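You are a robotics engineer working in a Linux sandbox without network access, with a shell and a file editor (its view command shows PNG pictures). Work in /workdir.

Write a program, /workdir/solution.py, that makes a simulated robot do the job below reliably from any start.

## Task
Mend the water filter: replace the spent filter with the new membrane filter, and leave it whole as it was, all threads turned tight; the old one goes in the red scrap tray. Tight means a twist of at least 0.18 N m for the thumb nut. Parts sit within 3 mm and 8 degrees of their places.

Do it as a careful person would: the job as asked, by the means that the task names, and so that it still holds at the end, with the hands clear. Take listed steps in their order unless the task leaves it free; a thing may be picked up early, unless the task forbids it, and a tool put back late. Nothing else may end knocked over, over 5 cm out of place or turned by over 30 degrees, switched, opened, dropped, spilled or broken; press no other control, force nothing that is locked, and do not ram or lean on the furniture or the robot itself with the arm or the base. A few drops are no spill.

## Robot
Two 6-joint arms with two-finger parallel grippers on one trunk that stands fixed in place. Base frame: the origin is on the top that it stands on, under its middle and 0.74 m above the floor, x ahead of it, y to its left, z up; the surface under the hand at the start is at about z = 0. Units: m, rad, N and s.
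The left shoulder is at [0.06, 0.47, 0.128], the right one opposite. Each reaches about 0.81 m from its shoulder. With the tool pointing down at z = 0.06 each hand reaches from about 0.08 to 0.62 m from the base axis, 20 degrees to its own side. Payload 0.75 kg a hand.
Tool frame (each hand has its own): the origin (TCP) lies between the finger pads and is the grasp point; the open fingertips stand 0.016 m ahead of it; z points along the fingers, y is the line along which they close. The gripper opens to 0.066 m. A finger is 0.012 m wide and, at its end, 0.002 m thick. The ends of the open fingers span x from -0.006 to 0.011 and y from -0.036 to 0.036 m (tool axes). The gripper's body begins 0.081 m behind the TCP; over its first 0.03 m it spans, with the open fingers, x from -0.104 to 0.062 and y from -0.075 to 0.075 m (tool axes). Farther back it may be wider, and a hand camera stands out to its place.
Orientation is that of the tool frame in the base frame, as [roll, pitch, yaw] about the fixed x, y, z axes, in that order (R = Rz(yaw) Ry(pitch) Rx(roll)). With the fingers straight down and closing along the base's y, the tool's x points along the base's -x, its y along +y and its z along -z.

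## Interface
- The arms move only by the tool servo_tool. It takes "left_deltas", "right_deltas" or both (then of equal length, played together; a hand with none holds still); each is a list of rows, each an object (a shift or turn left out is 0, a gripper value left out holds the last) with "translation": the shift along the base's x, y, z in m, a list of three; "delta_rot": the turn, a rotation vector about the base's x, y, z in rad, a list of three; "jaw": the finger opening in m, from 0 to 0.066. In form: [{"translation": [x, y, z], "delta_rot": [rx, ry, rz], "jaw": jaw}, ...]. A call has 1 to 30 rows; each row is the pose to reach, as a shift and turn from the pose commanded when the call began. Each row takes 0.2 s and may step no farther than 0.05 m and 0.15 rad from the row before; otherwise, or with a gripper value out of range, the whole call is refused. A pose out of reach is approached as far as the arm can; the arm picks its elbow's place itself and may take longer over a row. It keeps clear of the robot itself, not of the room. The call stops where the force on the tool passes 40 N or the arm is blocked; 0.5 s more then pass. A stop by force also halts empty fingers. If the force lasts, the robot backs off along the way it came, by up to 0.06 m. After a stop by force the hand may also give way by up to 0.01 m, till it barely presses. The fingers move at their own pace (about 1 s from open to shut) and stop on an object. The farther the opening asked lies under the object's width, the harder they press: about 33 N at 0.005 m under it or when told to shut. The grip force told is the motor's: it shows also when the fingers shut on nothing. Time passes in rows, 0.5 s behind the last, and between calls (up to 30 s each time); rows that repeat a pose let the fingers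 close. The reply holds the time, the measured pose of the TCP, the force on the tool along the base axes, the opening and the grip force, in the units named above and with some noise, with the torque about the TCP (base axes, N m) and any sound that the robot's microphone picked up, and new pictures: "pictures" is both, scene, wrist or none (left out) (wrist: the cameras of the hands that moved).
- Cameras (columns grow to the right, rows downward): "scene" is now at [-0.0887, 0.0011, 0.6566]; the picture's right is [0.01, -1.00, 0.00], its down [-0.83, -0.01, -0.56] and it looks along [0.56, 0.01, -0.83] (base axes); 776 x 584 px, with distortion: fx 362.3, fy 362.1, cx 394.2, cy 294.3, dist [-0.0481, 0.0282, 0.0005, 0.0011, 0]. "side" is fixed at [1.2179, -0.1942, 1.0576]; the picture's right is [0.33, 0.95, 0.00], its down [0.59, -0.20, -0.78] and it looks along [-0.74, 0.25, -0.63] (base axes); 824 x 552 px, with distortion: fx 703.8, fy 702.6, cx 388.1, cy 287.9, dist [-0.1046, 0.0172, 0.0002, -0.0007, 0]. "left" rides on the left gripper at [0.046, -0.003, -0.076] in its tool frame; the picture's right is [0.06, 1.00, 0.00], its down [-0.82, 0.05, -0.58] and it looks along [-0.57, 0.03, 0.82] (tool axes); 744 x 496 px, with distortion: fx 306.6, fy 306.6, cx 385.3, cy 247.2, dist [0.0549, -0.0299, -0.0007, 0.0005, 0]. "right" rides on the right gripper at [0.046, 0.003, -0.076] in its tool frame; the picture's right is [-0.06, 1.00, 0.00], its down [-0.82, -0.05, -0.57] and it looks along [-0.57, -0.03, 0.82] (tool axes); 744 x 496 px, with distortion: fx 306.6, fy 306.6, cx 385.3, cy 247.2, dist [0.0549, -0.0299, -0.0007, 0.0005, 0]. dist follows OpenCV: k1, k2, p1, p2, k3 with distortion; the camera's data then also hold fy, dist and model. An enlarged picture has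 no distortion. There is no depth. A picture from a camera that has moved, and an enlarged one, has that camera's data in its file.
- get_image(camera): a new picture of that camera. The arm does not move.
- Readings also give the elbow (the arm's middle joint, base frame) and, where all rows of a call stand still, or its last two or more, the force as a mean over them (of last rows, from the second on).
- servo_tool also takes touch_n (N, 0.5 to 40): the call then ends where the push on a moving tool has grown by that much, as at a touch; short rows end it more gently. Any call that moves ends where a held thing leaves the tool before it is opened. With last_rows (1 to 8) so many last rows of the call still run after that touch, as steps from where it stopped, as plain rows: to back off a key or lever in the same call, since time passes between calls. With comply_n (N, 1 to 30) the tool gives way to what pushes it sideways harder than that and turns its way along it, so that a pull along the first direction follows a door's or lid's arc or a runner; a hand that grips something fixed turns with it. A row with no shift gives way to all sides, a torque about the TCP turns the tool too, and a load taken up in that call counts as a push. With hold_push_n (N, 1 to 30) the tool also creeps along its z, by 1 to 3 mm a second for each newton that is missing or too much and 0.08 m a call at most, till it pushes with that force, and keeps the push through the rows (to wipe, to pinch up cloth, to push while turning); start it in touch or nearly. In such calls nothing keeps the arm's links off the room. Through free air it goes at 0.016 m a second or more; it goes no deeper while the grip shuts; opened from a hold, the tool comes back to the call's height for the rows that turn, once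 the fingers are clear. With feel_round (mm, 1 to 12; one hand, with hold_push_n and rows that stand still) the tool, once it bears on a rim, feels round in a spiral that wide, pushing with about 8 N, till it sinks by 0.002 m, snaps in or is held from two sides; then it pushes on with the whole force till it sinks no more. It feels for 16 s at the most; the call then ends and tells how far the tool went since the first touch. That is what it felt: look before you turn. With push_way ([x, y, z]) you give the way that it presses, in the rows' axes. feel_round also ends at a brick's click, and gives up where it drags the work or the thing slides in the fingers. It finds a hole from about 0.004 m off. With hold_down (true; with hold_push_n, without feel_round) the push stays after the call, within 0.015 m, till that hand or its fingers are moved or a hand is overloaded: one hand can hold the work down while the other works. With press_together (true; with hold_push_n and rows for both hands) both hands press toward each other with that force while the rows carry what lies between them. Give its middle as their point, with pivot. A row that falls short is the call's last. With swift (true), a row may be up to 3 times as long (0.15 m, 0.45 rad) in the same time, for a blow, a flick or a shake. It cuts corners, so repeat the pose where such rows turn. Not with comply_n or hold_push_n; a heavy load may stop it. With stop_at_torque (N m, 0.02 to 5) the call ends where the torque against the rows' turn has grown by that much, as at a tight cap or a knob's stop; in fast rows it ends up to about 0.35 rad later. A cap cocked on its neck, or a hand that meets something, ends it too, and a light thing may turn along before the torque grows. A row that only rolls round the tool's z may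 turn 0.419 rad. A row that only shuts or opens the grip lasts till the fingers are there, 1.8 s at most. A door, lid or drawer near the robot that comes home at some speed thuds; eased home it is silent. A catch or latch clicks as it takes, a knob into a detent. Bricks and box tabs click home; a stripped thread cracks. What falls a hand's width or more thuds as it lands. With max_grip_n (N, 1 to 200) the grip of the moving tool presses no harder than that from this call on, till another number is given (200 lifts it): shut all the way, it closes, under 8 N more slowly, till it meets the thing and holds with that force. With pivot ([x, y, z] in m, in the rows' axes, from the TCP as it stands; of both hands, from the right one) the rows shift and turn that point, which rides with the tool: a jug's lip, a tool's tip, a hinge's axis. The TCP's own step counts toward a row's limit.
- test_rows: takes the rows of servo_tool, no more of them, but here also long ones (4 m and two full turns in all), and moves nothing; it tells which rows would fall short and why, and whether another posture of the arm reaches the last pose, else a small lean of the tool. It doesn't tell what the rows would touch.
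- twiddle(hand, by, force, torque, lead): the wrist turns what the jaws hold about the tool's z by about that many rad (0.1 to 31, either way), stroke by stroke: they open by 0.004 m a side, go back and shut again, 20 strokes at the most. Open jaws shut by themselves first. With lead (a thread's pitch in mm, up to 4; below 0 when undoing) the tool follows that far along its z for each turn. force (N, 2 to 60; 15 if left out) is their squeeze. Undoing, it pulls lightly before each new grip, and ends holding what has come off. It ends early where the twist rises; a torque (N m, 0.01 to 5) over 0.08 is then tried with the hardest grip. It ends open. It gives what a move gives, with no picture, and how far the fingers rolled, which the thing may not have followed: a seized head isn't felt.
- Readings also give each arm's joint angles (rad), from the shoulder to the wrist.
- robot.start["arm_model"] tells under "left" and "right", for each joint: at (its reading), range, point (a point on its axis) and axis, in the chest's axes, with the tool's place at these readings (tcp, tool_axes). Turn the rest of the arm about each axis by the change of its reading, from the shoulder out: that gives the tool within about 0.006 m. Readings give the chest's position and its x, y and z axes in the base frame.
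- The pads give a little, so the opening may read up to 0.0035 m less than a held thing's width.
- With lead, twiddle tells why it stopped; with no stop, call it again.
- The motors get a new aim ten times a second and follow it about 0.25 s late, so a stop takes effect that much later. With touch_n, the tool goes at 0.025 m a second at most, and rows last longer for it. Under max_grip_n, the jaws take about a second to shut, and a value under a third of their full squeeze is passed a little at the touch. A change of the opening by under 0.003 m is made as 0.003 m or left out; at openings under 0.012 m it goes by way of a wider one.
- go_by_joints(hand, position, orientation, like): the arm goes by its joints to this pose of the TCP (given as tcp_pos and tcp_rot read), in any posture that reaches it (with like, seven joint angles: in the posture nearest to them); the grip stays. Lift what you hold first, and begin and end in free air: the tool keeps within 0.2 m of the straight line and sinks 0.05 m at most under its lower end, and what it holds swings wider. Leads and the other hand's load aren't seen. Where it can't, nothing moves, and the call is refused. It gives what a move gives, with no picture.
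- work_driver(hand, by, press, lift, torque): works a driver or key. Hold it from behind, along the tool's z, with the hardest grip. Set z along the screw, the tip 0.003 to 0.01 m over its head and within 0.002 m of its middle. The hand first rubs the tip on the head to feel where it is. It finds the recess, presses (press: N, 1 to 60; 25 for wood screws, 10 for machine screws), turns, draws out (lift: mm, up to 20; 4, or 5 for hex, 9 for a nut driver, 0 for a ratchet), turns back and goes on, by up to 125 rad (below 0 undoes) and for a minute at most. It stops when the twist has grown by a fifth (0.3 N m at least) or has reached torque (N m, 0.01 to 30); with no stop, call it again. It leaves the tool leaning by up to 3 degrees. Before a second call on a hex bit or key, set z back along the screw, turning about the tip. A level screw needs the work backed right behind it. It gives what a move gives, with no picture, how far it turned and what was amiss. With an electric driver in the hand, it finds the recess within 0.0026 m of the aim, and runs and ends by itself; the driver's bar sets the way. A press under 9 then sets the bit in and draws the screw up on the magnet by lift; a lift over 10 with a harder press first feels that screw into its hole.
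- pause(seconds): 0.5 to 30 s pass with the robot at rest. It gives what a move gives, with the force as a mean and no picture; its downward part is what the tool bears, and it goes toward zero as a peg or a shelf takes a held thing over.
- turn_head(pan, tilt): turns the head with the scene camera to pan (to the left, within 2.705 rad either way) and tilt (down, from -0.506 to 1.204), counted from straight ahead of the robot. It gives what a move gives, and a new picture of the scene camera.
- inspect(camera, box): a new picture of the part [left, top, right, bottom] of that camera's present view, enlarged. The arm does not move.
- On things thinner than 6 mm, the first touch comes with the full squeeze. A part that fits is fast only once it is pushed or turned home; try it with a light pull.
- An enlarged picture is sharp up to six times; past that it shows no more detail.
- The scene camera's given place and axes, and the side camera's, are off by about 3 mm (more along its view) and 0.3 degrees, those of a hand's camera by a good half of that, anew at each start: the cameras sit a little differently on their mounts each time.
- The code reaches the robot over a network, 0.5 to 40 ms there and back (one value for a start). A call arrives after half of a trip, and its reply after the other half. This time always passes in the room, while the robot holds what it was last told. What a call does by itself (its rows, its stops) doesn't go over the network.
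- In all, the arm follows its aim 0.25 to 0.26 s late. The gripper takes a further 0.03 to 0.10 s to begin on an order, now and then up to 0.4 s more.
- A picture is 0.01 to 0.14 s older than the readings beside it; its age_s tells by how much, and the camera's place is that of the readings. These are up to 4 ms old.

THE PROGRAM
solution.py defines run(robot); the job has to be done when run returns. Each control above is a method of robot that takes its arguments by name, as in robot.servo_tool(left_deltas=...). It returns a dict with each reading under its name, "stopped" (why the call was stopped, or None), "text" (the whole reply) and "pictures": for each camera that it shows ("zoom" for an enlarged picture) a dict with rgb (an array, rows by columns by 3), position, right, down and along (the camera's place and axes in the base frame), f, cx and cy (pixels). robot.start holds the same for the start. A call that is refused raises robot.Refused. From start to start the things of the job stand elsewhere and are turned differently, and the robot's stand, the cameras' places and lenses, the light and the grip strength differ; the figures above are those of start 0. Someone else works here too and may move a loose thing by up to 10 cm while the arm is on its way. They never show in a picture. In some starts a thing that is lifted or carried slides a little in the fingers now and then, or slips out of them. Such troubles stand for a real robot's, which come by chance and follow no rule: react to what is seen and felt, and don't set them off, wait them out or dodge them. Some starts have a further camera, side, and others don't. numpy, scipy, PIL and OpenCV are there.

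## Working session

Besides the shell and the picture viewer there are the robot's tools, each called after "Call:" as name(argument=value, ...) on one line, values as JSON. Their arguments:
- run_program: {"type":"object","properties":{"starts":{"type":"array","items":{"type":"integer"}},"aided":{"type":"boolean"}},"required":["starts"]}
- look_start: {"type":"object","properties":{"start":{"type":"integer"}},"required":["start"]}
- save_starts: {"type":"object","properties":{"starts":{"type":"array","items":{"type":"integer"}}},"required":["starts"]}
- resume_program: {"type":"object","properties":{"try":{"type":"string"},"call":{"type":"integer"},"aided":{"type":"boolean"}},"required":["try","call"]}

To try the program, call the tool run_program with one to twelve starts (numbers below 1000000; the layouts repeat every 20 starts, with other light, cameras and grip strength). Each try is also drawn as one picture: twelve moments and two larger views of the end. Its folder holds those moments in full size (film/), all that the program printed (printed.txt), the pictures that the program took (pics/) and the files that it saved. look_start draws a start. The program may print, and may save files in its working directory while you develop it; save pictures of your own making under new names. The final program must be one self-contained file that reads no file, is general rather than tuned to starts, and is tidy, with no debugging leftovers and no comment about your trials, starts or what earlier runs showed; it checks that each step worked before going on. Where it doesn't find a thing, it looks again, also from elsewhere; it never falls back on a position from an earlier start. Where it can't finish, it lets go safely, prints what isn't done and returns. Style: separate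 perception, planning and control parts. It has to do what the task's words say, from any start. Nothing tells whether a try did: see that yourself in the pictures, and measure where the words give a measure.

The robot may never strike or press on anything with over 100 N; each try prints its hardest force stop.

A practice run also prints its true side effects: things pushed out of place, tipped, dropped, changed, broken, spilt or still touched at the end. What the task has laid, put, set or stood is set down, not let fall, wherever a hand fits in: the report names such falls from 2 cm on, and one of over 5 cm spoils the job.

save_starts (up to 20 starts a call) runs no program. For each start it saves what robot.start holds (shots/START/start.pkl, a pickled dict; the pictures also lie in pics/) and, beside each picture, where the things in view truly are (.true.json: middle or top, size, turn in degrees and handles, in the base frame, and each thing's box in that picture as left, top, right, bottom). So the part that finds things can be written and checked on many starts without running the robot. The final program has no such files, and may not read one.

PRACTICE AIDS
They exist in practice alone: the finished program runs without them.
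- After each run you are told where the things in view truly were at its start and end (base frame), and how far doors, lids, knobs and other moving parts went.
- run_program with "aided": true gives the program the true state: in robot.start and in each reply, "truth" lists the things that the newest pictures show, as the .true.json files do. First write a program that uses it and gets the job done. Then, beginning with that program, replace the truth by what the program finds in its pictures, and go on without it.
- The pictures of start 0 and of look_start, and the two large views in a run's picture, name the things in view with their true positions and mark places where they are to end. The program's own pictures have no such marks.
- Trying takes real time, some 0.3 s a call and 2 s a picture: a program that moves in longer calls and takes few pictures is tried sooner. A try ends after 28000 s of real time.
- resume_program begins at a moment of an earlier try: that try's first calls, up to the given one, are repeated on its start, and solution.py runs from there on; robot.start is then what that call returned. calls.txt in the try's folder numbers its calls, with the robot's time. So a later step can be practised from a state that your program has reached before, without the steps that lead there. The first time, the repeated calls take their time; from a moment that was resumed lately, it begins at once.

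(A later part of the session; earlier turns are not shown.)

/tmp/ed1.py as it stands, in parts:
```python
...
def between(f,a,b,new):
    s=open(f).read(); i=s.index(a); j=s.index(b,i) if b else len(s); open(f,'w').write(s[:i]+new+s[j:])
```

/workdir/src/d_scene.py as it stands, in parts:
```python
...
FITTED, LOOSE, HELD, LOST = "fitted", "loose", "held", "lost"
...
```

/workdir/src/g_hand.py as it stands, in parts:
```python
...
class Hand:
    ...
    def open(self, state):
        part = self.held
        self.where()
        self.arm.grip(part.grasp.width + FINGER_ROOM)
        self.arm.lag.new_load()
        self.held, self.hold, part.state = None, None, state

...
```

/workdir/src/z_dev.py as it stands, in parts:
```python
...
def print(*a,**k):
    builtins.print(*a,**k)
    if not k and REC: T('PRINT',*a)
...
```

```bash
cd /workdir; export OMP_NUM_THREADS=1; python3 relook.py 014_start65 810 818 820 850 | cut -c1-200
```

```text
810 True [-0.7 1.1 0.3][0.0 -0.0 0.1] [('board', 0.8847457627118644, 261), ('blue filter', 1.0, 7)]
818 True [0.3 -1.0 -0.1][0.1 0.2 0.1] [('board', 0.9109947643979057, 174), ('rack', 0.9459459459459459, 70), ('scrap tray', 0.95, 19), ('green filter', 0.98, 49), ('right pipe link', 0.952879581151832
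820 True [0.2 0.0 -0.3][0.0 -0.0 0.0] [('board', 0.9153439153439153, 173), ('rack', 0.8979591836734694, 44), ('scrap tray', 1.0, 18), ('green filter', 0.8620689655172413, 25), ('right pipe link', 0.95
850 True [-0.1 0.1 0.3][0.0 0.1 0.0] [('board', 0.8969072164948454, 174), ('rack', 0.8627450980392157, 44), ('scrap tray', 1.0, 17), ('green filter', 0.90625, 29), ('right pipe link', 0.93301435406698
```

Call:
save_starts(starts=[520,521,522,523,524,525,526,527,528,529,530,531,532,533,534,535,536,537,538,539])

```text
shots/520: start.pkl, pics/000_scene.true.json, pics/000_right.true.json, pics/000_left.true.json, pics/000_side.true.json
shots/521: start.pkl, pics/000_scene.true.json, pics/000_right.true.json, pics/000_left.true.json, pics/000_side.true.json
shots/522: start.pkl, pics/000_scene.true.json, pics/000_right.true.json, pics/000_left.true.json, pics/000_side.true.json
shots/523: start.pkl, pics/000_scene.true.json, pics/000_right.true.json, pics/000_left.true.json, pics/000_side.true.json
shots/524: start.pkl, pics/000_scene.true.json, pics/000_right.true.json, pics/000_left.true.json, pics/000_side.true.json
shots/525: start.pkl, pics/000_scene.true.json, pics/000_right.true.json, pics/000_left.true.json, pics/000_side.true.json
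shots/526: start.pkl, pics/000_scene.true.json, pics/000_right.true.json, pics/000_left.true.json, pics/000_side.true.json
shots/527: start.pkl, pics/000_scene.true.json, pics/000_right.true.json, pics/000_left.true.json, pics/000_side.true.json
shots/528: start.pkl, pics/000_scene.true.json, pics/000_right.true.json, pics/000_left.true.json, pics/000_side.true.json
shots/529: start.pkl, pics/000_scene.true.json, pics/000_right.true.json, pics/000_left.true.json, pics/000_side.true.json
shots/530: start.pkl, pics/000_scene.true.json, pics/000_right.true.json, pics/000_left.true.json, pics/000_side.true.json
shots/531: start.pkl, pics/000_scene.true.json, pics/000_right.true.json, pics/000_left.true.json, pics/000_side.true.json
shots/532: start.pkl, pics/000_scene.true.json, pics/000_right.true.json, pics/000_left.true.json, pics/000_side.true.json
shots/533: start.pkl, pics/000_scene.true.json, pics/000_right.true.json, pics/000_left.true.json, pics/000_side.true.json
shots/534: start.pkl, pics/000_scene.true.json, pics/000_right.true.json, pics/000_left.true.json, pics/000_side.true.json
shots/535: start.pkl, pics/000_scene.true.json, pics/000_right.true.json, pics/000_left.true.json, pics/000_side.true.json
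shots/536: start.pkl, pics/000_scene.true.json, pics/000_right.true.json, pics/000_left.true.json, pics/000_side.true.json
shots/537: start.pkl, pics/000_scene.true.json, pics/000_right.true.json, pics/000_left.true.json, pics/000_side.true.json
shots/538: start.pkl, pics/000_scene.true.json, pics/000_right.true.json, pics/000_left.true.json, pics/000_side.true.json
shots/539: start.pkl, pics/000_scene.true.json, pics/000_right.true.json, pics/000_left.true.json, pics/000_side.true.json
```

Call:
save_starts(starts=[540,541,542,543,544,545,546,547,548,549,550,551,552,553,554,555,556,557,558,559])

```text
shots/540: start.pkl, pics/000_scene.true.json, pics/000_right.true.json, pics/000_left.true.json, pics/000_side.true.json
shots/541: start.pkl, pics/000_scene.true.json, pics/000_right.true.json, pics/000_left.true.json, pics/000_side.true.json
shots/542: start.pkl, pics/000_scene.true.json, pics/000_right.true.json, pics/000_left.true.json, pics/000_side.true.json
shots/543: start.pkl, pics/000_scene.true.json, pics/000_right.true.json, pics/000_left.true.json, pics/000_side.true.json
shots/544: start.pkl, pics/000_scene.true.json, pics/000_right.true.json, pics/000_left.true.json, pics/000_side.true.json
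shots/545: start.pkl, pics/000_scene.true.json, pics/000_right.true.json, pics/000_left.true.json, pics/000_side.true.json
shots/546: start.pkl, pics/000_scene.true.json, pics/000_right.true.json, pics/000_left.true.json, pics/000_side.true.json
shots/547: start.pkl, pics/000_scene.true.json, pics/000_right.true.json, pics/000_left.true.json, pics/000_side.true.json
shots/548: start.pkl, pics/000_scene.true.json, pics/000_right.true.json, pics/000_left.true.json, pics/000_side.true.json
shots/549: start.pkl, pics/000_scene.true.json, pics/000_right.true.json, pics/000_left.true.json, pics/000_side.true.json
shots/550: start.pkl, pics/000_scene.true.json, pics/000_right.true.json, pics/000_left.true.json, pics/000_side.true.json
shots/551: start.pkl, pics/000_scene.true.json, pics/000_right.true.json, pics/000_left.true.json, pics/000_side.true.json
shots/552: start.pkl, pics/000_scene.true.json, pics/000_right.true.json, pics/000_left.true.json, pics/000_side.true.json
shots/553: start.pkl, pics/000_scene.true.json, pics/000_right.true.json, pics/000_left.true.json, pics/000_side.true.json
shots/554: start.pkl, pics/000_scene.true.json, pics/000_right.true.json, pics/000_left.true.json, pics/000_side.true.json
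shots/555: start.pkl, pics/000_scene.true.json, pics/000_right.true.json, pics/000_left.true.json, pics/000_side.true.json
shots/556: start.pkl, pics/000_scene.true.json, pics/000_right.true.json, pics/000_left.true.json, pics/000_side.true.json
shots/557: start.pkl, pics/000_scene.true.json, pics/000_right.true.json, pics/000_left.true.json, pics/000_side.true.json
shots/558: start.pkl, pics/000_scene.true.json, pics/000_right.true.json, pics/000_left.true.json, pics/000_side.true.json
shots/559: start.pkl, pics/000_scene.true.json, pics/000_right.true.json, pics/000_left.true.json, pics/000_side.true.json
```

View /workdir/v/relook.png

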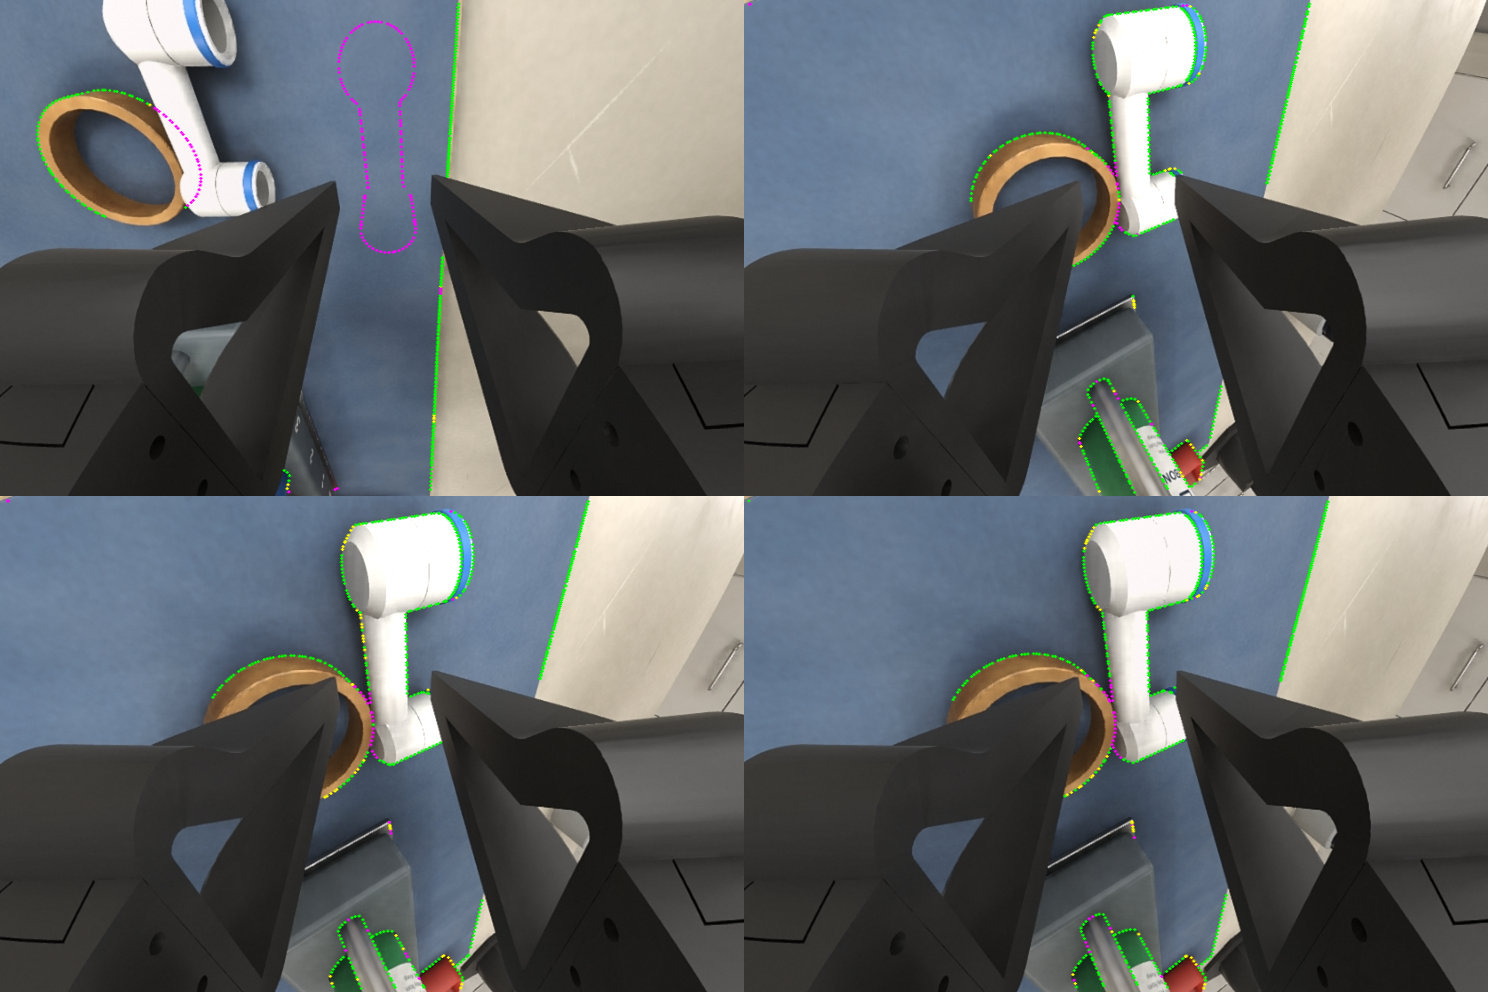

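```bash
cd /workdir; awk '/===== 8/{f=1} /===== 9/{f=0} f' runs/014_start65/trace.txt | grep -v " settle " | cut -c1-215 | head -90
```

```text
#338 t492 ===== 8 put the clamp bar back
#339 t499 r go [-119.3 -32.3 72.5] miss [0.2 0.3 -0.7][0.1 -0.2 0.1] q [ 1.24  0.31  1.69  0.08  0.94 -0.33] lean 10
#340 t499 r look True 0.87/687 corr [0.3 -0.7 0.6][-0.0 0.0 0.1] | clamp bar err[-0.1 -0.7 -0.5] z9.0 tilt 0.0/0 yaw -0.1/0 1.00/380;
#341 t502 r move [-120.0 -31.8 37.9] miss [0.7 -0.4 0.5][-0.0 0.1 -0.2]
#342 t502 r look True 0.94/723 corr [0.3 0.1 0.4][-0.1 0.1 -0.0] | clamp bar err[0.0 -0.8 -0.5] z9.0 tilt 0.0/0 yaw -0.0/0 0.95/404;
#343 t503 r move [-119.7 -32.0 27.2] miss [0.5 -0.3 -0.4][-0.0 0.1 -0.4]
#345 t505 r grip (0,) moved [0.1 -0.3 0.2][-0.1 -0.0 -0.0] w 0.0376
#346 t507 r move [-119.5 -33.1 77.3] miss [-0.1 0.9 2.9][0.5 -0.0 -0.0]
#347 t507 r look True 0.78/247 corr [0.0 -0.1 -0.2][0.1 -0.0 0.0] | clamp bar err[-0.2 -0.9 -0.2] z59.3 tilt 0.4/0 yaw -0.1/0 0.94/389; hold [-0.0 -0.0 -0.5][-0.2 -0.1 0.1]
#348 t512 r go [-0.4 0.0 214.5] miss [0.3 1.0 4.5][0.5 -0.4 0.0] q [ 1.03  0.55  0.83  0.1   1.6  -0.5 ] lean 9
#349 t512 r look True 0.98/245 corr [-0.2 -0.0 -0.2][0.0 0.1 -0.0] | clamp bar err[-0.2 -0.1 -0.2] z196.3 tilt 0.6/1 yaw -0.0/0 0.93/386; hold [-0.1 -0.1 -0.4][-0.0 -0.1 0.1]
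#350 t517 l go [-1.4 259.7 236.2] miss [1.1 0.3 -0.2][0.1 0.2 -0.0] q [ 0.71 -0.1   1.66  0.    1.54 -0.85] lean 0
#351 t517 l look True 0.85/836 corr [0.1 0.1 0.4][-0.1 0.0 0.1] | clamp bar err[-0.5 -0.3 0.1] z196.5 tilt 0.5/1 yaw -0.0/0 0.90/167;
#352 t519 r move [-0.6 0.1 196.9] miss [-0.4 0.5 0.8][0.5 -0.0 -0.0]
#353 t519 r look True 0.94/249 corr [-0.1 0.0 0.0][0.1 0.1 -0.0] | clamp bar err[-0.3 -0.0 -0.4] z179.0 tilt 0.1/0 yaw 0.2/0 0.92/377; hold [-0.1 -0.1 -0.4][-0.1 -0.1 0.1]
#354 t519 l look True 0.83/810 corr [0.2 -0.2 0.0][-0.0 -0.0 -0.0] | clamp bar err[-0.0 -0.0 -0.4] z179.1 tilt 0.1/0 yaw 0.3/0 0.86/161;
#361 t526 r push -3.0 moved [1.7 0.1 -7.4][-0.9 0.2 -0.0] [1.1 0.7 191.0] F [-2.5, -2.3, 0.4] w 0.0376
#362 t527 r push -3.0 moved [0.5 0.8 -8.1][-0.9 0.2 0.1] [1.5 1.5 182.9] F [-5.3, -7.0, -1.0] w 0.0376
#363 t527 r look True 0.89/330 corr [0.0 -0.3 -0.0][0.0 -0.0 0.0] | clamp bar err[-0.4 -0.1 -1.0] z164.4 tilt 3.8/4 yaw 0.4/0 0.86/298; hold [-0.1 -0.0 0.1][-0.1 2.1 0.0]
#363 t527    MISSED [1.9 0.1 16.8][-1.6 0.3 0.3]
#364 t529 r move [0.5 0.2 198.8] miss [-0.8 -0.6 -0.3][0.0 0.4 0.0]
#365 t529 r look True 0.95/256 corr [-0.1 0.0 -0.0][0.0 -0.0 -0.0] | clamp bar err[-0.3 -0.2 0.1] z180.6 tilt 1.1/1 yaw 0.1/0 0.89/358; hold [0.2 -0.1 -0.3][0.0 3.3 -0.0]
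#366 t529 l look True 0.83/816 corr [0.9 -1.1 0.8][-0.1 -0.2 -0.1] | clamp bar err[-0.2 -0.2 0.2] z180.6 tilt 1.1/1 yaw 0.2/0 0.77/163;
#375 t538 r push -3.0 moved [0.7 0.2 -7.8][-0.8 0.4 0.0] [-0.7 -1.3 194.7] F [-1.2, -2.0, 1.0] w 0.0376
#376 t539 r push -3.0 moved [0.3 0.6 -0.9][-0.1 0.1 0.0] [-0.4 -0.7 193.8] F [-9.1, -12.5, -0.8] w 0.0376
#377 t540 r push -3.0 moved [0.5 0.4 -6.3][-0.6 0.3 -0.0] [0.1 -0.3 187.5] F [1.4, 4.3, 5.9] w 0.0376
#378 t542 r push -3.0 moved [-0.2 1.0 -7.0][-0.7 0.3 0.1] [-0.1 0.7 180.5] F [-5.9, -10.1, -1.6] w 0.0376
#379 t542 r look True 0.89/317 corr [0.1 -0.0 0.1][-0.0 0.1 0.0] | clamp bar err[0.0 0.0 -0.5] z162.0 tilt 4.9/5 yaw 0.6/1 0.92/278; hold [0.2 -0.1 0.2][0.1 6.0 -0.1]
#379 t542 PRINT While trying to put the clamp bar back: the clamp bar has swung in the fingers.
#380 t543 l move [0.4 258.6 282.0] miss [-0.1 0.1 0.4][-0.0 -0.1 0.2]
#382 t545 r grip (0,) moved [0.1 0.1 0.3][0.0 -0.1 -0.0] w 0.0376
#383 t546 r move [0.8 1.5 222.4] miss [-0.1 -0.7 3.5][0.3 -0.1 0.0]
#384 t552 l go [-81.1 377.1 299.1] miss [-0.2 -0.0 0.9][-0.0 -0.1 0.1] q [ 0.51 -0.51  1.81  0.01  1.8   0.53] lean 0
#385 t557 r go [-81.4 -362.7 300.6] miss [0.1 -0.2 -0.6][-0.1 0.1 -0.1] q [ 0.52 -0.49  1.79  0.01  1.81  0.56] lean 0
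#386 t557    recovered
#388 t566 r go [-119.5 -30.1 73.2] miss [0.1 -0.7 -0.5][0.1 0.0 -0.4] q [ 1.23  0.26  1.78  0.14  0.81 -0.39] lean 16
#389 t566 r look True 0.87/229 corr [-0.3 0.0 0.1][0.1 0.0 0.0] | clamp bar err[-0.4 -0.4 -0.4] z55.0 tilt 0.2/0 yaw 0.3/0 0.94/370; hold [0.4 -0.1 -0.2][-0.0 6.2 -0.0]
#390 t569 r move [-120.7 -29.5 31.7] miss [0.4 -0.4 -0.4][0.0 -0.1 -0.0]
#391 t569 r look True 0.93/217 corr [-0.2 -0.0 -0.4][0.0 0.1 0.0] | clamp bar err[-0.7 -0.3 -1.5] z12.9 tilt 0.1/0 yaw 0.1/0 0.92/361; hold [0.3 -0.1 -0.1][0.2 6.1 -0.2]
#392 t570 r push -3.0 moved [-0.4 -1.5 -4.2][-0.6 0.2 0.0] [-121.3 -31.0 27.1] F [-2.5, -5.8, -0.2] w 0.0376
#393 t572 r push -3.0 moved [0.0 0.0 -0.1][-0.0 0.0 0.0] [-121.3 -31.0 27.0] F [-3.2, -6.8, 4.0] w 0.0374
#394 t573 r push -4.5 moved [0.0 0.1 -0.1][-0.1 0.0 0.0] [-121.3 -30.9 27.0] F [-2.8, -5.9, 6.5] w 0.0374
#396 t574 r grip (0.0531,) moved [0.1 0.3 0.5][0.0 -0.0 0.0] w 0.0535
#397 t576 r move [-120.6 -28.9 77.3] miss [-0.4 -1.7 -4.8][-0.7 0.3 0.0]
#398 t576 r look True 0.95/659 corr [-0.0 0.1 0.4][-0.0 0.1 0.1] | clamp bar err[-0.0 -1.4 -0.5] z9.0 tilt 0.0/0 yaw 0.1/0 1.00/334;
#399 t579 r go [-121.1 -29.1 71.5] miss [-0.2 -0.9 0.3][-0.1 -0.2 0.1] q [ 1.24  0.32  1.69  0.08  0.94 -0.32] lean 10
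#400 t579 r look True 0.93/717 corr [0.1 -0.1 0.2][-0.0 -0.0 -0.1] | clamp bar err[0.0 -1.1 -0.5] z9.0 tilt 0.0/0 yaw 0.1/0 1.00/382;
#401 t582 r move [-121.4 -29.8 37.9] miss [-0.1 0.3 0.5][-0.0 -0.1 0.3]
#402 t582 r look True 0.95/724 corr [-0.0 -0.1 0.1][-0.1 0.1 0.1] | clamp bar err[0.2 -1.0 -0.5] z9.0 tilt 0.0/0 yaw 0.2/0 0.96/408;
#403 t583 r move [-121.3 -29.1 27.3] miss [-0.0 -0.4 -0.5][0.0 -0.2 0.1]
#405 t586 r grip (0,) moved [0.3 -0.1 0.1][-0.1 -0.2 0.1] w 0.0376
#406 t588 r move [-120.9 -29.9 76.1] miss [0.0 0.8 4.1][0.4 0.1 0.1]
#407 t588 r look True 0.78/224 corr [0.1 -0.1 0.1][0.1 -0.0 -0.0] | clamp bar err[-0.3 -0.9 -0.2] z58.2 tilt 0.3/0 yaw 0.1/0 0.95/394; hold [-0.1 -0.0 -0.4][-0.2 -0.0 -0.0]
#408 t591      !! servo_tool stopped in row 5 (right hand): the held thing left the tool; the commanded pose is now the measured one None
#408 t591 PRINT While trying to put the clamp bar back: the right arm was stopped in row 5 (right hand): the held thing left the tool; the commanded pose is now the measured one.
#410 t593 r grip (0,) moved [-0.2 -0.0 -0.2][-0.1 0.0 -0.0] w 0.0
#411 t594 r grip (0.0531,) moved [0.2 -0.1 -3.3][0.1 -0.0 -0.1] w 0.0535
#412 t596 r move [-88.9 -8.6 212.0] miss [1.2 0.2 5.6][0.3 0.0 -0.2]
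#414 t602 r go [-81.8 -362.2 299.5] miss [-0.2 -0.4 0.5][0.2 -0.1 0.1] q [ 0.53 -0.49  1.8   0.01  1.81  0.56] lean 0
#417 t602    find True loose clamp bar:-
#417 t602    recovered
#418 t609 r go [-108.3 -21.5 74.5] miss [-0.6 -1.3 -2.7][-0.4 0.1 0.2] q [ 1.23  0.34  1.64  0.08  0.96 -0.34] lean 10
#419 t609 r look True 0.92/700 corr [-0.4 0.1 0.2][-0.0 0.1 0.1] | clamp bar err[-0.3 -0.9 -0.5] z9.0 tilt 0.0/0 yaw -0.1/0 1.00/371;
#420 t612 r move [-110.1 -23.3 39.2] miss [0.3 -0.0 -0.8][-0.1 -0.1 -0.1]
#421 t612 r look True 0.90/689 corr [-0.1 -0.0 0.1][-0.0 -0.1 -0.0] | clamp bar err[-0.3 -0.7 -0.5] z9.0 tilt 0.0/0 yaw -0.1/0 0.97/415;
#422 t614 r move [-110.1 -23.4 27.1] miss [0.2 0.1 -0.3][-0.1 -0.0 0.0]
#424 t616 r grip (0,) moved [0.2 -0.4 0.2][-0.2 -0.0 -0.0] w 0.0376
#425 t618      !! servo_tool stopped in row 6 (right hand): the held thing left the tool; the commanded pose is now the measured one None
#425 t618 PRINT While trying to put the clamp bar back: the right arm was stopped in row 6 (right hand): the held thing left the tool; the commanded pose is now the measured one.
#427 t620 r grip (0,) moved [0.0 -0.1 -0.1][-0.0 0.0 -0.0] w 0.0
#428 t621 r grip (0.0531,) moved [-0.5 -1.1 -0.2][-0.3 0.1 0.0] w 0.053
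#429 t622 r move [-110.2 -25.2 117.8] miss [0.7 1.0 2.8][0.3 -0.3 -0.1]
#431 t628 r go [-81.3 -363.4 300.0] miss [-0.4 0.5 -0.0][0.2 0.0 0.1] q [ 0.52 -0.49  1.79  0.01  1.81  0.56] lean 0
#434 t628    find True loose clamp bar:-
#434 t628    recovered
#435 t637 r go [-108.8 -22.4 71.6] miss [-0.0 -1.2 0.2][-0.0 -0.0 -0.2] q [ 1.23  0.35  1.64  0.08  0.96 -0.35] lean 10
#436 t637 r look True 0.91/709 corr [-0.4 0.0 0.4][0.0 0.1 0.1] | clamp bar err[-0.1 -0.6 -0.5] z9.0 tilt 0.0/0 yaw 0.0/0 1.00/387;
#437 t640 r move [-109.5 -23.3 38.6] miss [-0.4 -0.8 -0.2][0.0 -0.0 -0.0]
#438 t640 r look True 0.92/703 corr [0.1 -0.2 0.0][-0.1 0.1 0.1] | clamp bar err[0.0 -0.9 -0.5] z9.0 tilt 0.0/0 yaw 0.1/0 0.95/405;
#439 t641 r move [-110.1 -24.5 27.4] miss [0.3 0.1 -0.6][0.1 0.2 0.0]
#441 t644 r grip (0,) moved [0.1 -0.2 -0.0][-0.0 -0.0 0.1] w 0.0376
#442 t646 r move [-109.9 -26.2 75.4] miss [-0.0 1.5 4.8][0.4 0.0 0.1]
#443 t646 r look True 0.79/229 corr [-0.2 -0.1 0.3][0.1 0.0 0.0] | clamp bar err[-0.2 -1.7 0.1] z57.6 tilt 0.2/0 yaw 0.1/0 0.96/396; hold [0.2 -0.1 -0.3][0.0 -0.0 -0.1]
#444 t651 r go [1.2 1.2 214.7] miss [-1.3 -0.4 4.3][0.5 -0.2 0.2] q [ 1.03  0.55  0.82  0.09  1.6  -0.48] lean 9
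#445 t651 r look True 0.97/251 corr [-0.3 0.1 -0.1][0.1 0.1 -0.1] | clamp bar err[-0.2 -0.5 0.1] z196.6 tilt 0.5/1 yaw -0.6/-1 0.93/385; hold [0.1 -0.1 -0.3][0.1 -0.0 -0.1]
#446 t656 l go [-0.2 259.8 235.4] miss [1.3 0.2 0.6][0.0 -0.0 -0.0] q [ 0.7  -0.1   1.66  0.01  1.54 -0.86] lean 0
#447 t656 l look True 0.80/795 corr [-1.0 1.5 -0.0][0.0 0.4 0.2] | clamp bar err[0.3 -0.5 0.2] z196.6 tilt 0.5/1 yaw -0.6/-1 0.80/142;
#448 t659 r move [-0.6 0.5 196.3] miss [-0.2 -0.1 1.8][0.2 0.0 0.3]
#449 t659 r look True 0.94/257 corr [-0.2 0.2 -0.2][-0.0 0.0 0.1] | clamp bar err[-0.3 0.1 -0.4] z178.0 tilt 0.2/0 yaw -0.2/0 0.90/370; hold [0.1 -0.1 -0.3][0.0 -0.0 -0.0]
#450 t659 l look True 0.77/747 corr [0.4 -0.4 -0.1][-0.1 -0.0 0.0] | clamp bar err[0.0 0.2 -0.5] z177.9 tilt 0.2/0 yaw -0.1/0 0.80/154;
```

```bash
cd /workdir; awk '/===== 5/{f=1} /===== 6/{f=0} f' runs/014_start66/trace.txt | grep -v " settle " | cut -c1-200 | head -32; echo ...; awk '/===== 8/{f=1} /===== 9/{f=0} f' runs/014_start66/trace.txt | grep -v " settle " | cut -c1-200 | sed -n 8,75p
```

```text
#240 t357 ===== 5 lift the clamp bar off
#242 t365 r go [-1.0 0.3 212.3] miss [0.4 0.9 -1.3][0.2 0.3 -0.2] q [ 1.04  0.58  0.78  0.04  1.65 -0.56] lean 10
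#243 t365 r look True 0.96/659 corr [0.4 -0.6 -0.5][0.1 0.0 -0.1] | clamp bar err[-0.3 -0.2 -0.0] z148.4 tilt 0.0/0 yaw 1.0/1 0.97/194;
#244 t367 r move [-0.5 2.3 182.1] miss [0.4 -1.1 -4.3][-0.2 0.0 -0.2]
#245 t367 r look True 0.92/681 corr [0.1 -0.0 0.3][-0.0 -0.0 -0.0] | clamp bar err[-0.2 -0.1 -0.2] z148.3 tilt 0.0/0 yaw 1.1/1 0.89/227;
#247 t369 r move [-0.7 1.3 169.4] miss [0.6 -0.1 -3.3][-0.3 0.2 0.0]
#254 t375 r grip (0,) moved [-0.8 -0.2 -3.4][-0.2 0.1 0.1] w 0.0374
#255 t377 r move [-1.1 1.1 175.7] miss [-0.1 0.3 4.4][0.3 0.0 -0.1]
#256 t379 r move [-1.7 0.4 193.1] miss [0.6 1.1 4.6][0.5 -0.2 0.0]
#257 t381      !! servo_tool stopped in row 6 (right hand): the held thing left the tool; the commanded pose is now the measured one None
#257 t381 PRINT While trying to lift the clamp bar off: the right arm was stopped in row 6 (right hand): the held thing left the tool; the commanded pose is now the measured one.
#259 t382 r grip (0,) moved [0.1 -0.0 0.1][0.0 -0.0 -0.0] w 0.0
#260 t384 r grip (0.0531,) moved [0.4 0.1 0.4][0.1 -0.1 0.0] w 0.0528
#261 t385 r move [-1.3 1.7 253.6] miss [0.0 -0.0 6.9][0.7 -0.4 0.0]
#263 t391 r go [-76.5 -369.4 298.5] miss [1.4 0.2 1.5][0.3 -0.4 -0.1] q [ 0.51 -0.46  1.78 -0.04  1.85  0.49] lean 0
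#266 t391    find True fitted clamp bar:-
#266 t391    recovered
#267 t400 r go [1.7 0.7 211.5] miss [-1.3 -0.1 -1.4][-0.2 0.0 0.0] q [ 1.04  0.58  0.78  0.05  1.64 -0.55] lean 10
#268 t400 r look True 0.92/626 corr [-0.6 0.0 -0.2][0.0 0.1 -0.1] | clamp bar err[0.2 0.3 -0.4] z148.0 tilt 0.0/0 yaw 1.1/1 0.93/183;
#269 t401 r move [1.0 1.1 178.8] miss [-1.1 -0.1 -1.4][-0.5 0.2 0.1]
#270 t401 r look True 0.91/687 corr [-0.2 0.2 0.1][0.0 0.1 -0.0] | clamp bar err[0.1 0.3 -0.3] z148.2 tilt 0.0/0 yaw 1.1/1 0.88/234;
#271 t403 r move [0.1 -0.3 165.5] miss [-0.3 1.2 0.5][0.1 -0.1 -0.2]
#277 t408 r grip (0,) moved [0.0 -0.5 0.2][-0.1 -0.0 0.1] w 0.0374
#278 t410 r move [-0.5 -0.2 180.4] miss [-0.0 0.6 2.8][0.5 -0.2 -0.1]
#279 t412 r move [-1.0 -0.7 198.1] miss [0.5 1.1 2.7][0.6 -0.2 0.1]
#280 t413 r move [-1.0 -0.1 215.9] miss [0.5 0.5 2.5][0.7 -0.2 -0.3]
#281 t413 r look True 0.95/230 corr [0.0 -0.1 -0.1][0.1 0.0 0.0] | clamp bar err[0.3 0.8 0.1] z198.5 tilt 0.7/1 yaw 1.6/1 0.95/390; hold [-0.2 -0.1 -0.1][0.3 0.1 -0.2]
#282 t417 r go [-118.1 -35.2 67.7] miss [1.1 2.5 3.6][0.8 -0.3 0.0] q [ 1.23  0.33  1.68  0.05  0.99 -0.4 ] lean 10
#283 t417 r look True 0.79/218 corr [-0.1 -0.2 -0.4][0.0 -0.0 -0.1] | clamp bar err[-0.1 -0.5 -0.3] z50.2 tilt 1.0/1 yaw 0.2/0 0.94/390; hold [-0.1 -0.1 -0.3][0.1 0.2 -0.2]
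#284 t419 r move [-118.1 -33.2 29.3] miss [1.0 0.5 0.9][0.0 -0.1 0.1]
#285 t419 r look True 0.85/206 corr [0.1 0.0 -0.4][0.0 0.0 0.0] | clamp bar err[0.2 0.2 -1.3] z11.1 tilt 0.3/0 yaw 0.2/0 0.91/376; hold [-0.3 -0.0 0.3][0.0 -0.1 -0.2]
#286 t420 r push -3.0 moved [-0.2 -0.6 -2.0][-0.2 0.1 0.0] [-118.2 -33.7 26.9] F [-1.1, -4.3, 3.8] w 0.0374
...
#374 t536      !! servo_tool stopped in row 6 (right hand): the held thing left the tool; the commanded pose is now the measured one None
#374 t536 PRINT While trying to put the clamp bar back: the right arm was stopped in row 6 (right hand): the held thing left the tool; the commanded pose is now the measured one.
#376 t537 r grip (0,) moved [-0.0 0.1 0.1][0.0 -0.0 0.1] w 0.0
#377 t538 r grip (0.0531,) moved [-0.5 0.2 0.1][-0.0 0.1 0.0] w 0.0528
#378 t540 r move [-119.1 -32.8 119.1] miss [1.5 0.5 2.1][0.2 -0.3 0.1]
#380 t546 r go [-75.1 -369.1 301.9] miss [0.1 -0.1 -1.9][-0.3 0.1 -0.1] q [ 0.51 -0.46  1.77 -0.04  1.85  0.48] lean 0
#383 t546    find True loose clamp bar:-
#383 t546    recovered
#384 t555 r go [-119.9 -33.0 72.0] miss [1.6 -1.3 -0.2][-0.3 0.0 0.0] q [ 1.24  0.32  1.68  0.03  0.99 -0.39] lean 10
#385 t555 r look True 0.92/722 corr [-0.2 -0.5 -0.2][-0.0 -0.1 -0.1] | clamp bar err[0.2 -1.0 -0.5] z9.0 tilt 0.0/0 yaw 0.4/0 0.98/379;
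#386 t558 r move [-120.9 -35.8 36.8] miss [1.5 1.0 1.6][0.0 0.1 0.4]
#387 t558 r look True 0.91/708 corr [0.3 0.0 -0.1][-0.1 -0.0 0.0] | clamp bar err[0.3 -1.0 -0.5] z9.0 tilt 0.0/0 yaw 0.5/0 0.94/405;
#388 t559 r move [-120.1 -35.1 27.4] miss [0.9 0.3 -0.6][-0.0 0.1 -0.1]
#391 t562 r grip (0,) moved [0.3 0.0 0.1][0.1 0.0 -0.1] w 0.0374
#392 t564 r move [-119.5 -36.2 77.1] miss [1.0 1.7 3.0][0.4 -0.4 -0.2]
#393 t564 r look True 0.86/243 corr [-0.5 -0.2 0.1][0.0 0.0 -0.0] | clamp bar err[0.4 -0.9 0.7] z59.2 tilt 0.8/0 yaw 0.4/0 0.97/402; hold [-0.1 0.0 -0.3][-0.3 -0.0 0.3]
#394 t569 r go [-0.5 1.6 211.4] miss [0.3 -0.5 7.6][0.6 -0.4 -0.3] q [ 1.04  0.6   0.75  0.05  1.67 -0.57] lean 10
#395 t569 r look True 0.96/236 corr [-0.6 0.1 0.2][0.1 0.1 -0.0] | clamp bar err[0.4 0.0 -0.1] z190.3 tilt 0.6/1 yaw 1.8/2 0.92/382; hold [0.6 -0.0 2.9][0.0 0.1 0.2]
#396 t574 l go [-6.4 259.2 231.4] miss [-0.4 0.7 4.6][-0.9 -0.8 -0.2] q [ 0.73 -0.07  1.65 -0.07  1.6  -0.85] lean 1
#397 t574 l look True 0.88/845 corr [-0.5 0.6 -0.2][0.0 0.1 -0.1] | clamp bar err[-0.3 -1.1 -0.0] z190.4 tilt 0.6/1 yaw 1.7/2 0.95/181;
#398 t575 r move [0.2 0.4 199.1] miss [-0.8 0.5 2.2][0.2 -0.0 -0.3]
#399 t575 r look True 0.95/249 corr [-0.0 0.2 0.1][0.1 0.0 -0.0] | clamp bar err[0.7 -0.6 -0.1] z177.4 tilt 0.4/0 yaw 1.9/2 0.90/372; hold [0.3 -0.1 3.4][-0.1 -0.1 0.2]
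#400 t575 l look True 0.87/822 corr [0.2 -0.2 0.1][-0.0 -0.0 -0.0] | clamp bar err[0.6 -0.6 -0.2] z177.3 tilt 0.4/0 yaw 2.0/2 0.93/163;
#406 t581 r push -3.0 moved [0.1 -0.2 -2.7][-0.4 0.3 -0.1] [0.4 0.1 197.8] F [-5.6, -7.9, 0.2] w 0.0374
#407 t582 r push -3.0 moved [-0.1 0.0 -0.0][-0.0 0.0 0.0] [0.3 0.1 197.8] F [-1.0, -1.6, 5.6] w 0.0374
#408 t584 r push -4.5 moved [0.0 -0.0 -0.0][-0.0 -0.0 0.0] [0.3 0.1 197.8] F [-1.9, -1.4, 7.9] w 0.0374
#408 t584    MISSED [0.3 -0.8 27.7][0.3 -0.0 -0.1]
#409 t585 r move [-0.3 -1.5 198.1] miss [-0.1 2.3 3.8][0.6 -0.4 -0.1]
#410 t585 r look True 0.94/249 corr [-0.3 0.2 -0.0][-0.0 0.0 -0.0] | clamp bar err[-0.2 0.0 0.1] z176.6 tilt 0.1/0 yaw 1.5/1 0.92/385; hold [0.3 -0.1 3.2][0.1 -0.3 0.1]
#411 t585 l look True 0.69/642 corr [0.5 -0.8 0.0][-0.0 0.0 0.0] | clamp bar err[-0.4 0.3 -0.6] z175.9 tilt 0.1/0 yaw 1.6/1 0.82/139;
#418 t592 r push -3.0 moved [0.2 -0.6 -4.4][-0.6 0.4 -0.0] [-0.3 -0.3 197.7] F [-2.7, -4.4, 1.6] w 0.0374
#419 t593 r push -3.0 moved [0.4 0.5 -2.8][-0.3 0.1 0.0] [0.1 0.2 194.9] F [-7.3, -9.5, -4.4] w 0.0374
#420 t594 r push -3.0 moved [-0.6 0.7 -6.3][-0.8 0.3 0.2] [-0.5 0.9 188.6] F [-10.8, -16.3, -7.8] w 0.0374
#421 t594 r look True 0.90/283 corr [-0.2 -0.1 -0.2][0.0 -0.0 -0.0] | clamp bar err[0.3 0.3 -0.3] z166.2 tilt 3.2/4 yaw 1.7/1 0.91/335; hold [0.3 -0.0 4.0][-0.2 1.7 0.3]
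#422 t595 r move [-1.3 0.2 183.7] miss [0.1 -0.7 -4.2][-0.1 0.1 -0.1]
#423 t596 r move [-1.4 -0.0 183.7] miss [0.2 -0.5 -9.0][-0.6 0.4 -0.1]
#424 t597 r push -3.0 moved [0.0 0.1 0.2][-0.3 0.2 0.0] [-1.4 0.1 183.9] F [-10.5, -16.6, -2.3] w 0.0374
#425 t598 r push -5.0 moved [0.0 -0.0 0.0][-0.0 0.1 0.0] [-1.4 0.1 183.9] F [-3.1, -3.4, 8.4] w 0.0374
#426 t599 r push -8.0 moved [0.0 0.0 0.1][-0.3 -0.0 -0.0] [-1.4 0.1 184.0] F [-8.4, -13.1, 8.0] w 0.0374
#427 t600 r push -3.0 moved [0.1 0.1 -0.1][-0.1 0.1 0.1] [-1.3 0.2 183.8] F [-9.4, -15.2, -1.5] w 0.0374
#428 t601 r push -5.0 moved [-0.0 -0.1 0.1][-0.2 0.1 -0.1] [-1.3 0.1 183.9] F [-7.3, -10.5, 4.5] w 0.0374
#429 t602 r push -8.0 moved [0.0 0.1 0.0][-0.2 -0.1 0.1] [-1.3 0.3 183.9] F [-7.8, -11.1, 8.4] w 0.0374
#430 t602 r look True 0.88/303 corr [0.0 0.1 -0.1][0.1 0.0 -0.0] | clamp bar err[0.3 -0.2 -0.5] z162.0 tilt 4.1/5 yaw 1.7/1 0.87/287; hold [0.5 -0.1 3.5][0.0 5.3 0.4]
#431 t604 r move [-1.3 0.8 201.6] miss [0.1 -0.5 -0.2][0.3 -0.1 0.0]
#432 t606 r move [-0.5 0.2 220.7] miss [-0.6 0.2 -1.6][0.2 -0.1 -0.2]
#433 t607 r move [-0.4 0.2 237.0] miss [-0.8 0.1 -0.4][0.2 -0.1 -0.3]
#434 t607 r look True 0.97/230 corr [-0.2 0.0 0.1][0.1 0.0 -0.0] | clamp bar err[0.8 0.3 -0.9] z215.6 tilt 5.5/6 yaw 1.7/1 0.91/356; hold [0.9 -0.1 3.1][0.1 6.6 0.5]
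#434 t607 PRINT While trying to put the clamp bar back: the clamp bar does not go home.
#435 t609 l move [-4.5 259.8 273.9] miss [-0.7 -0.9 2.4][-0.2 -0.1 -0.1]
#437 t610 r grip (0,) moved [-0.3 -0.3 0.4][-0.1 0.0 0.0] w 0.0374
#438 t612 r move [-0.1 -1.4 283.1] miss [-0.8 1.3 -0.6][0.1 -0.1 -0.0]
#439 t617 l go [-75.3 371.2 299.7] miss [0.1 -0.9 0.3][-0.3 -0.2 -0.4] q [ 0.53 -0.45  1.77 -0.07  1.84  0.5 ] lean 0
#440 t622 r go [-78.0 -368.8 301.6] miss [2.7 -0.9 -1.6][0.2 -0.0 -0.1] q [ 0.52 -0.46  1.77 -0.04  1.85  0.5 ] lean 0
#443 t631 r go [-116.8 -31.7 76.9] miss [-0.3 -1.5 -1.4][0.2 -0.1 -0.1] q [ 1.22  0.27  1.76  0.1   0.86 -0.46] lean 17
#444 t631 r look True 0.86/222 corr [-0.5 -0.3 -0.2][0.0 0.0 0.0] | clamp bar err[0.8 -2.2 0.7] z52.1 tilt 0.9/1 yaw 0.6/0 0.87/341; hold [1.5 0.1 6.0][-0.4 7.1 0.5]
#445 t634 r move [-117.5 -32.3 37.8] miss [-1.0 -1.1 -0.3][0.2 -0.2 -0.1]
#446 t634 r look True 0.90/188 corr [-0.1 -0.1 -0.5][-0.0 0.0 -0.0] | clamp bar err[-0.0 -0.9 -0.5] z11.9 tilt 0.3/0 yaw 0.5/0 0.92/363; hold [1.0 0.1 7.1][-0.5 6.8 0.5]
#447 t635 r push -3.0 moved [0.0 -2.1 -3.5][-0.7 0.3 -0.0] [-117.6 -34.6 33.8] F [-3.5, -11.1, 1.4] w 0.0374
#448 t636 r push -3.0 moved [0.1 0.0 0.0][-0.0 0.1 0.0] [-117.4 -34.5 33.9] F [-5.3, -9.3, 4.5] w 0.0374
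#449 t637 r push -4.5 moved [-0.0 0.0 0.0][-0.1 0.1 0.0] [-117.5 -34.5 33.9] F [-4.6, -10.8, 5.6] w 0.0374
#451 t639 r grip (0.0531,) moved [1.2 1.4 1.9][0.0 0.0 0.0] w 0.0536
#452 t640 r move [-114.7 -29.3 86.7] miss [-1.6 -3.8 -6.0][-0.8 0.1 -0.1]
#453 t640 r look True 0.86/648 corr [-0.4 -0.1 0.2][0.1 0.1 0.0] | clamp bar err[0.5 -2.3 -0.5] z9.0 tilt 0.0/0 yaw 0.5/0 0.91/278;
#453 t640    recovered
#454 t643 r go [-114.7 -30.6 74.4] miss [-1.8 -1.2 -2.6][-0.2 0.2 0.0] q [ 1.23  0.34  1.65  0.03  1.   -0.4 ] lean 10
#455 t643 r look True 0.90/719 corr [-0.1 -0.1 -0.0][-0.1 -0.1 -0.0] | clamp bar err[0.4 -1.9 -0.5] z9.0 tilt 0.0/0 yaw 0.5/0 0.97/375;
#456 t646 r move [-116.2 -30.4 39.2] miss [-0.6 -0.9 -0.8][0.1 -0.1 -0.2]
#457 t646 r look True 0.89/684 corr [0.0 -0.1 0.3][-0.1 -0.1 0.1] | clamp bar err[0.6 -1.8 -0.5] z9.0 tilt 0.0/0 yaw 0.6/0 0.92/393;
```

```bash
cd /workdir; cat > sl.py <<'E'
import re,glob,sys
for f in sorted(glob.glob('runs/01[1-9]_*/trace.txt')):
    last={};ev=[];between={'l':[],'r':[]}
    for l in open(f):
        p=l.split()
        if len(p)<4: continue
        if 'left the tool' in l and '!!' in l: ev.append(p[0]+' LOST('+step+')')
        if '=====' in l: step=p[3]
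        if p[2] in 'lr':
            h=p[2]
            if p[3]=='grip': last.pop(h,None); between[h]=[]
            elif p[3]=='look' and 'hold [' in l:
                v=[float(x) for x in re.findall(r'-?\d+\.\d+',l.split('hold ')[1])]
                o=last.get(h,[0]*6); d=[a-b for a,b in zip(v,o)]
                if max(map(abs,d[:3]))>1.8 and 'push' not in between[h] and 'wind' not in between[h]: ev.append('%s s%s [%.1f %.1f %.1f|%.0f]'%(p[0],step,*d[:3],d[4]))
                last[h]=v; between[h]=[]
            else: between[h].append(p[3])
    if ev: print(f[5:16],'; '.join(ev))
E
python3 sl.py
```

```text
011_start40 #307 LOST(7); #411 s8 [-5.4 0.3 -0.1|-7]; #434 s8 [0.6 0.0 2.5|0]; #669 s11 [0.4 0.0 2.1|-0]; #869 LOST(12)
011_start42 #298 s6 [-2.2 -0.3 0.6|-1]
011_start44 #85 s2 [-3.2 0.3 -0.2|-0]
011_start47 #643 LOST(12); #666 LOST(12); #688 LOST(12); #712 LOST(13)
011_start48 #298 s6 [-3.4 0.5 1.3|-2]; #359 s8 [0.9 -0.1 3.6|0]
011_start49 #229 s4 [1.4 0.1 2.0|1]
012_start53 #298 s7 [0.2 0.1 2.1|0]; #364 s9 [0.1 0.0 4.6|5]; #619 LOST(12)
012_start56 #303 LOST(7); #354 LOST(8)
012_start59 #284 s6 [-2.6 -0.6 0.8|-1]
012_start68 #141 s3 [1.2 -0.1 2.0|1]
014_start65 #408 LOST(8); #425 LOST(8)
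014_start66 #257 LOST(5); #314 s6 [5.5 -1.1 -1.8|2]; #374 LOST(8); #395 s8 [0.7 -0.0 3.2|0]; #444 s8 [1.5 0.1 6.0|7]
```

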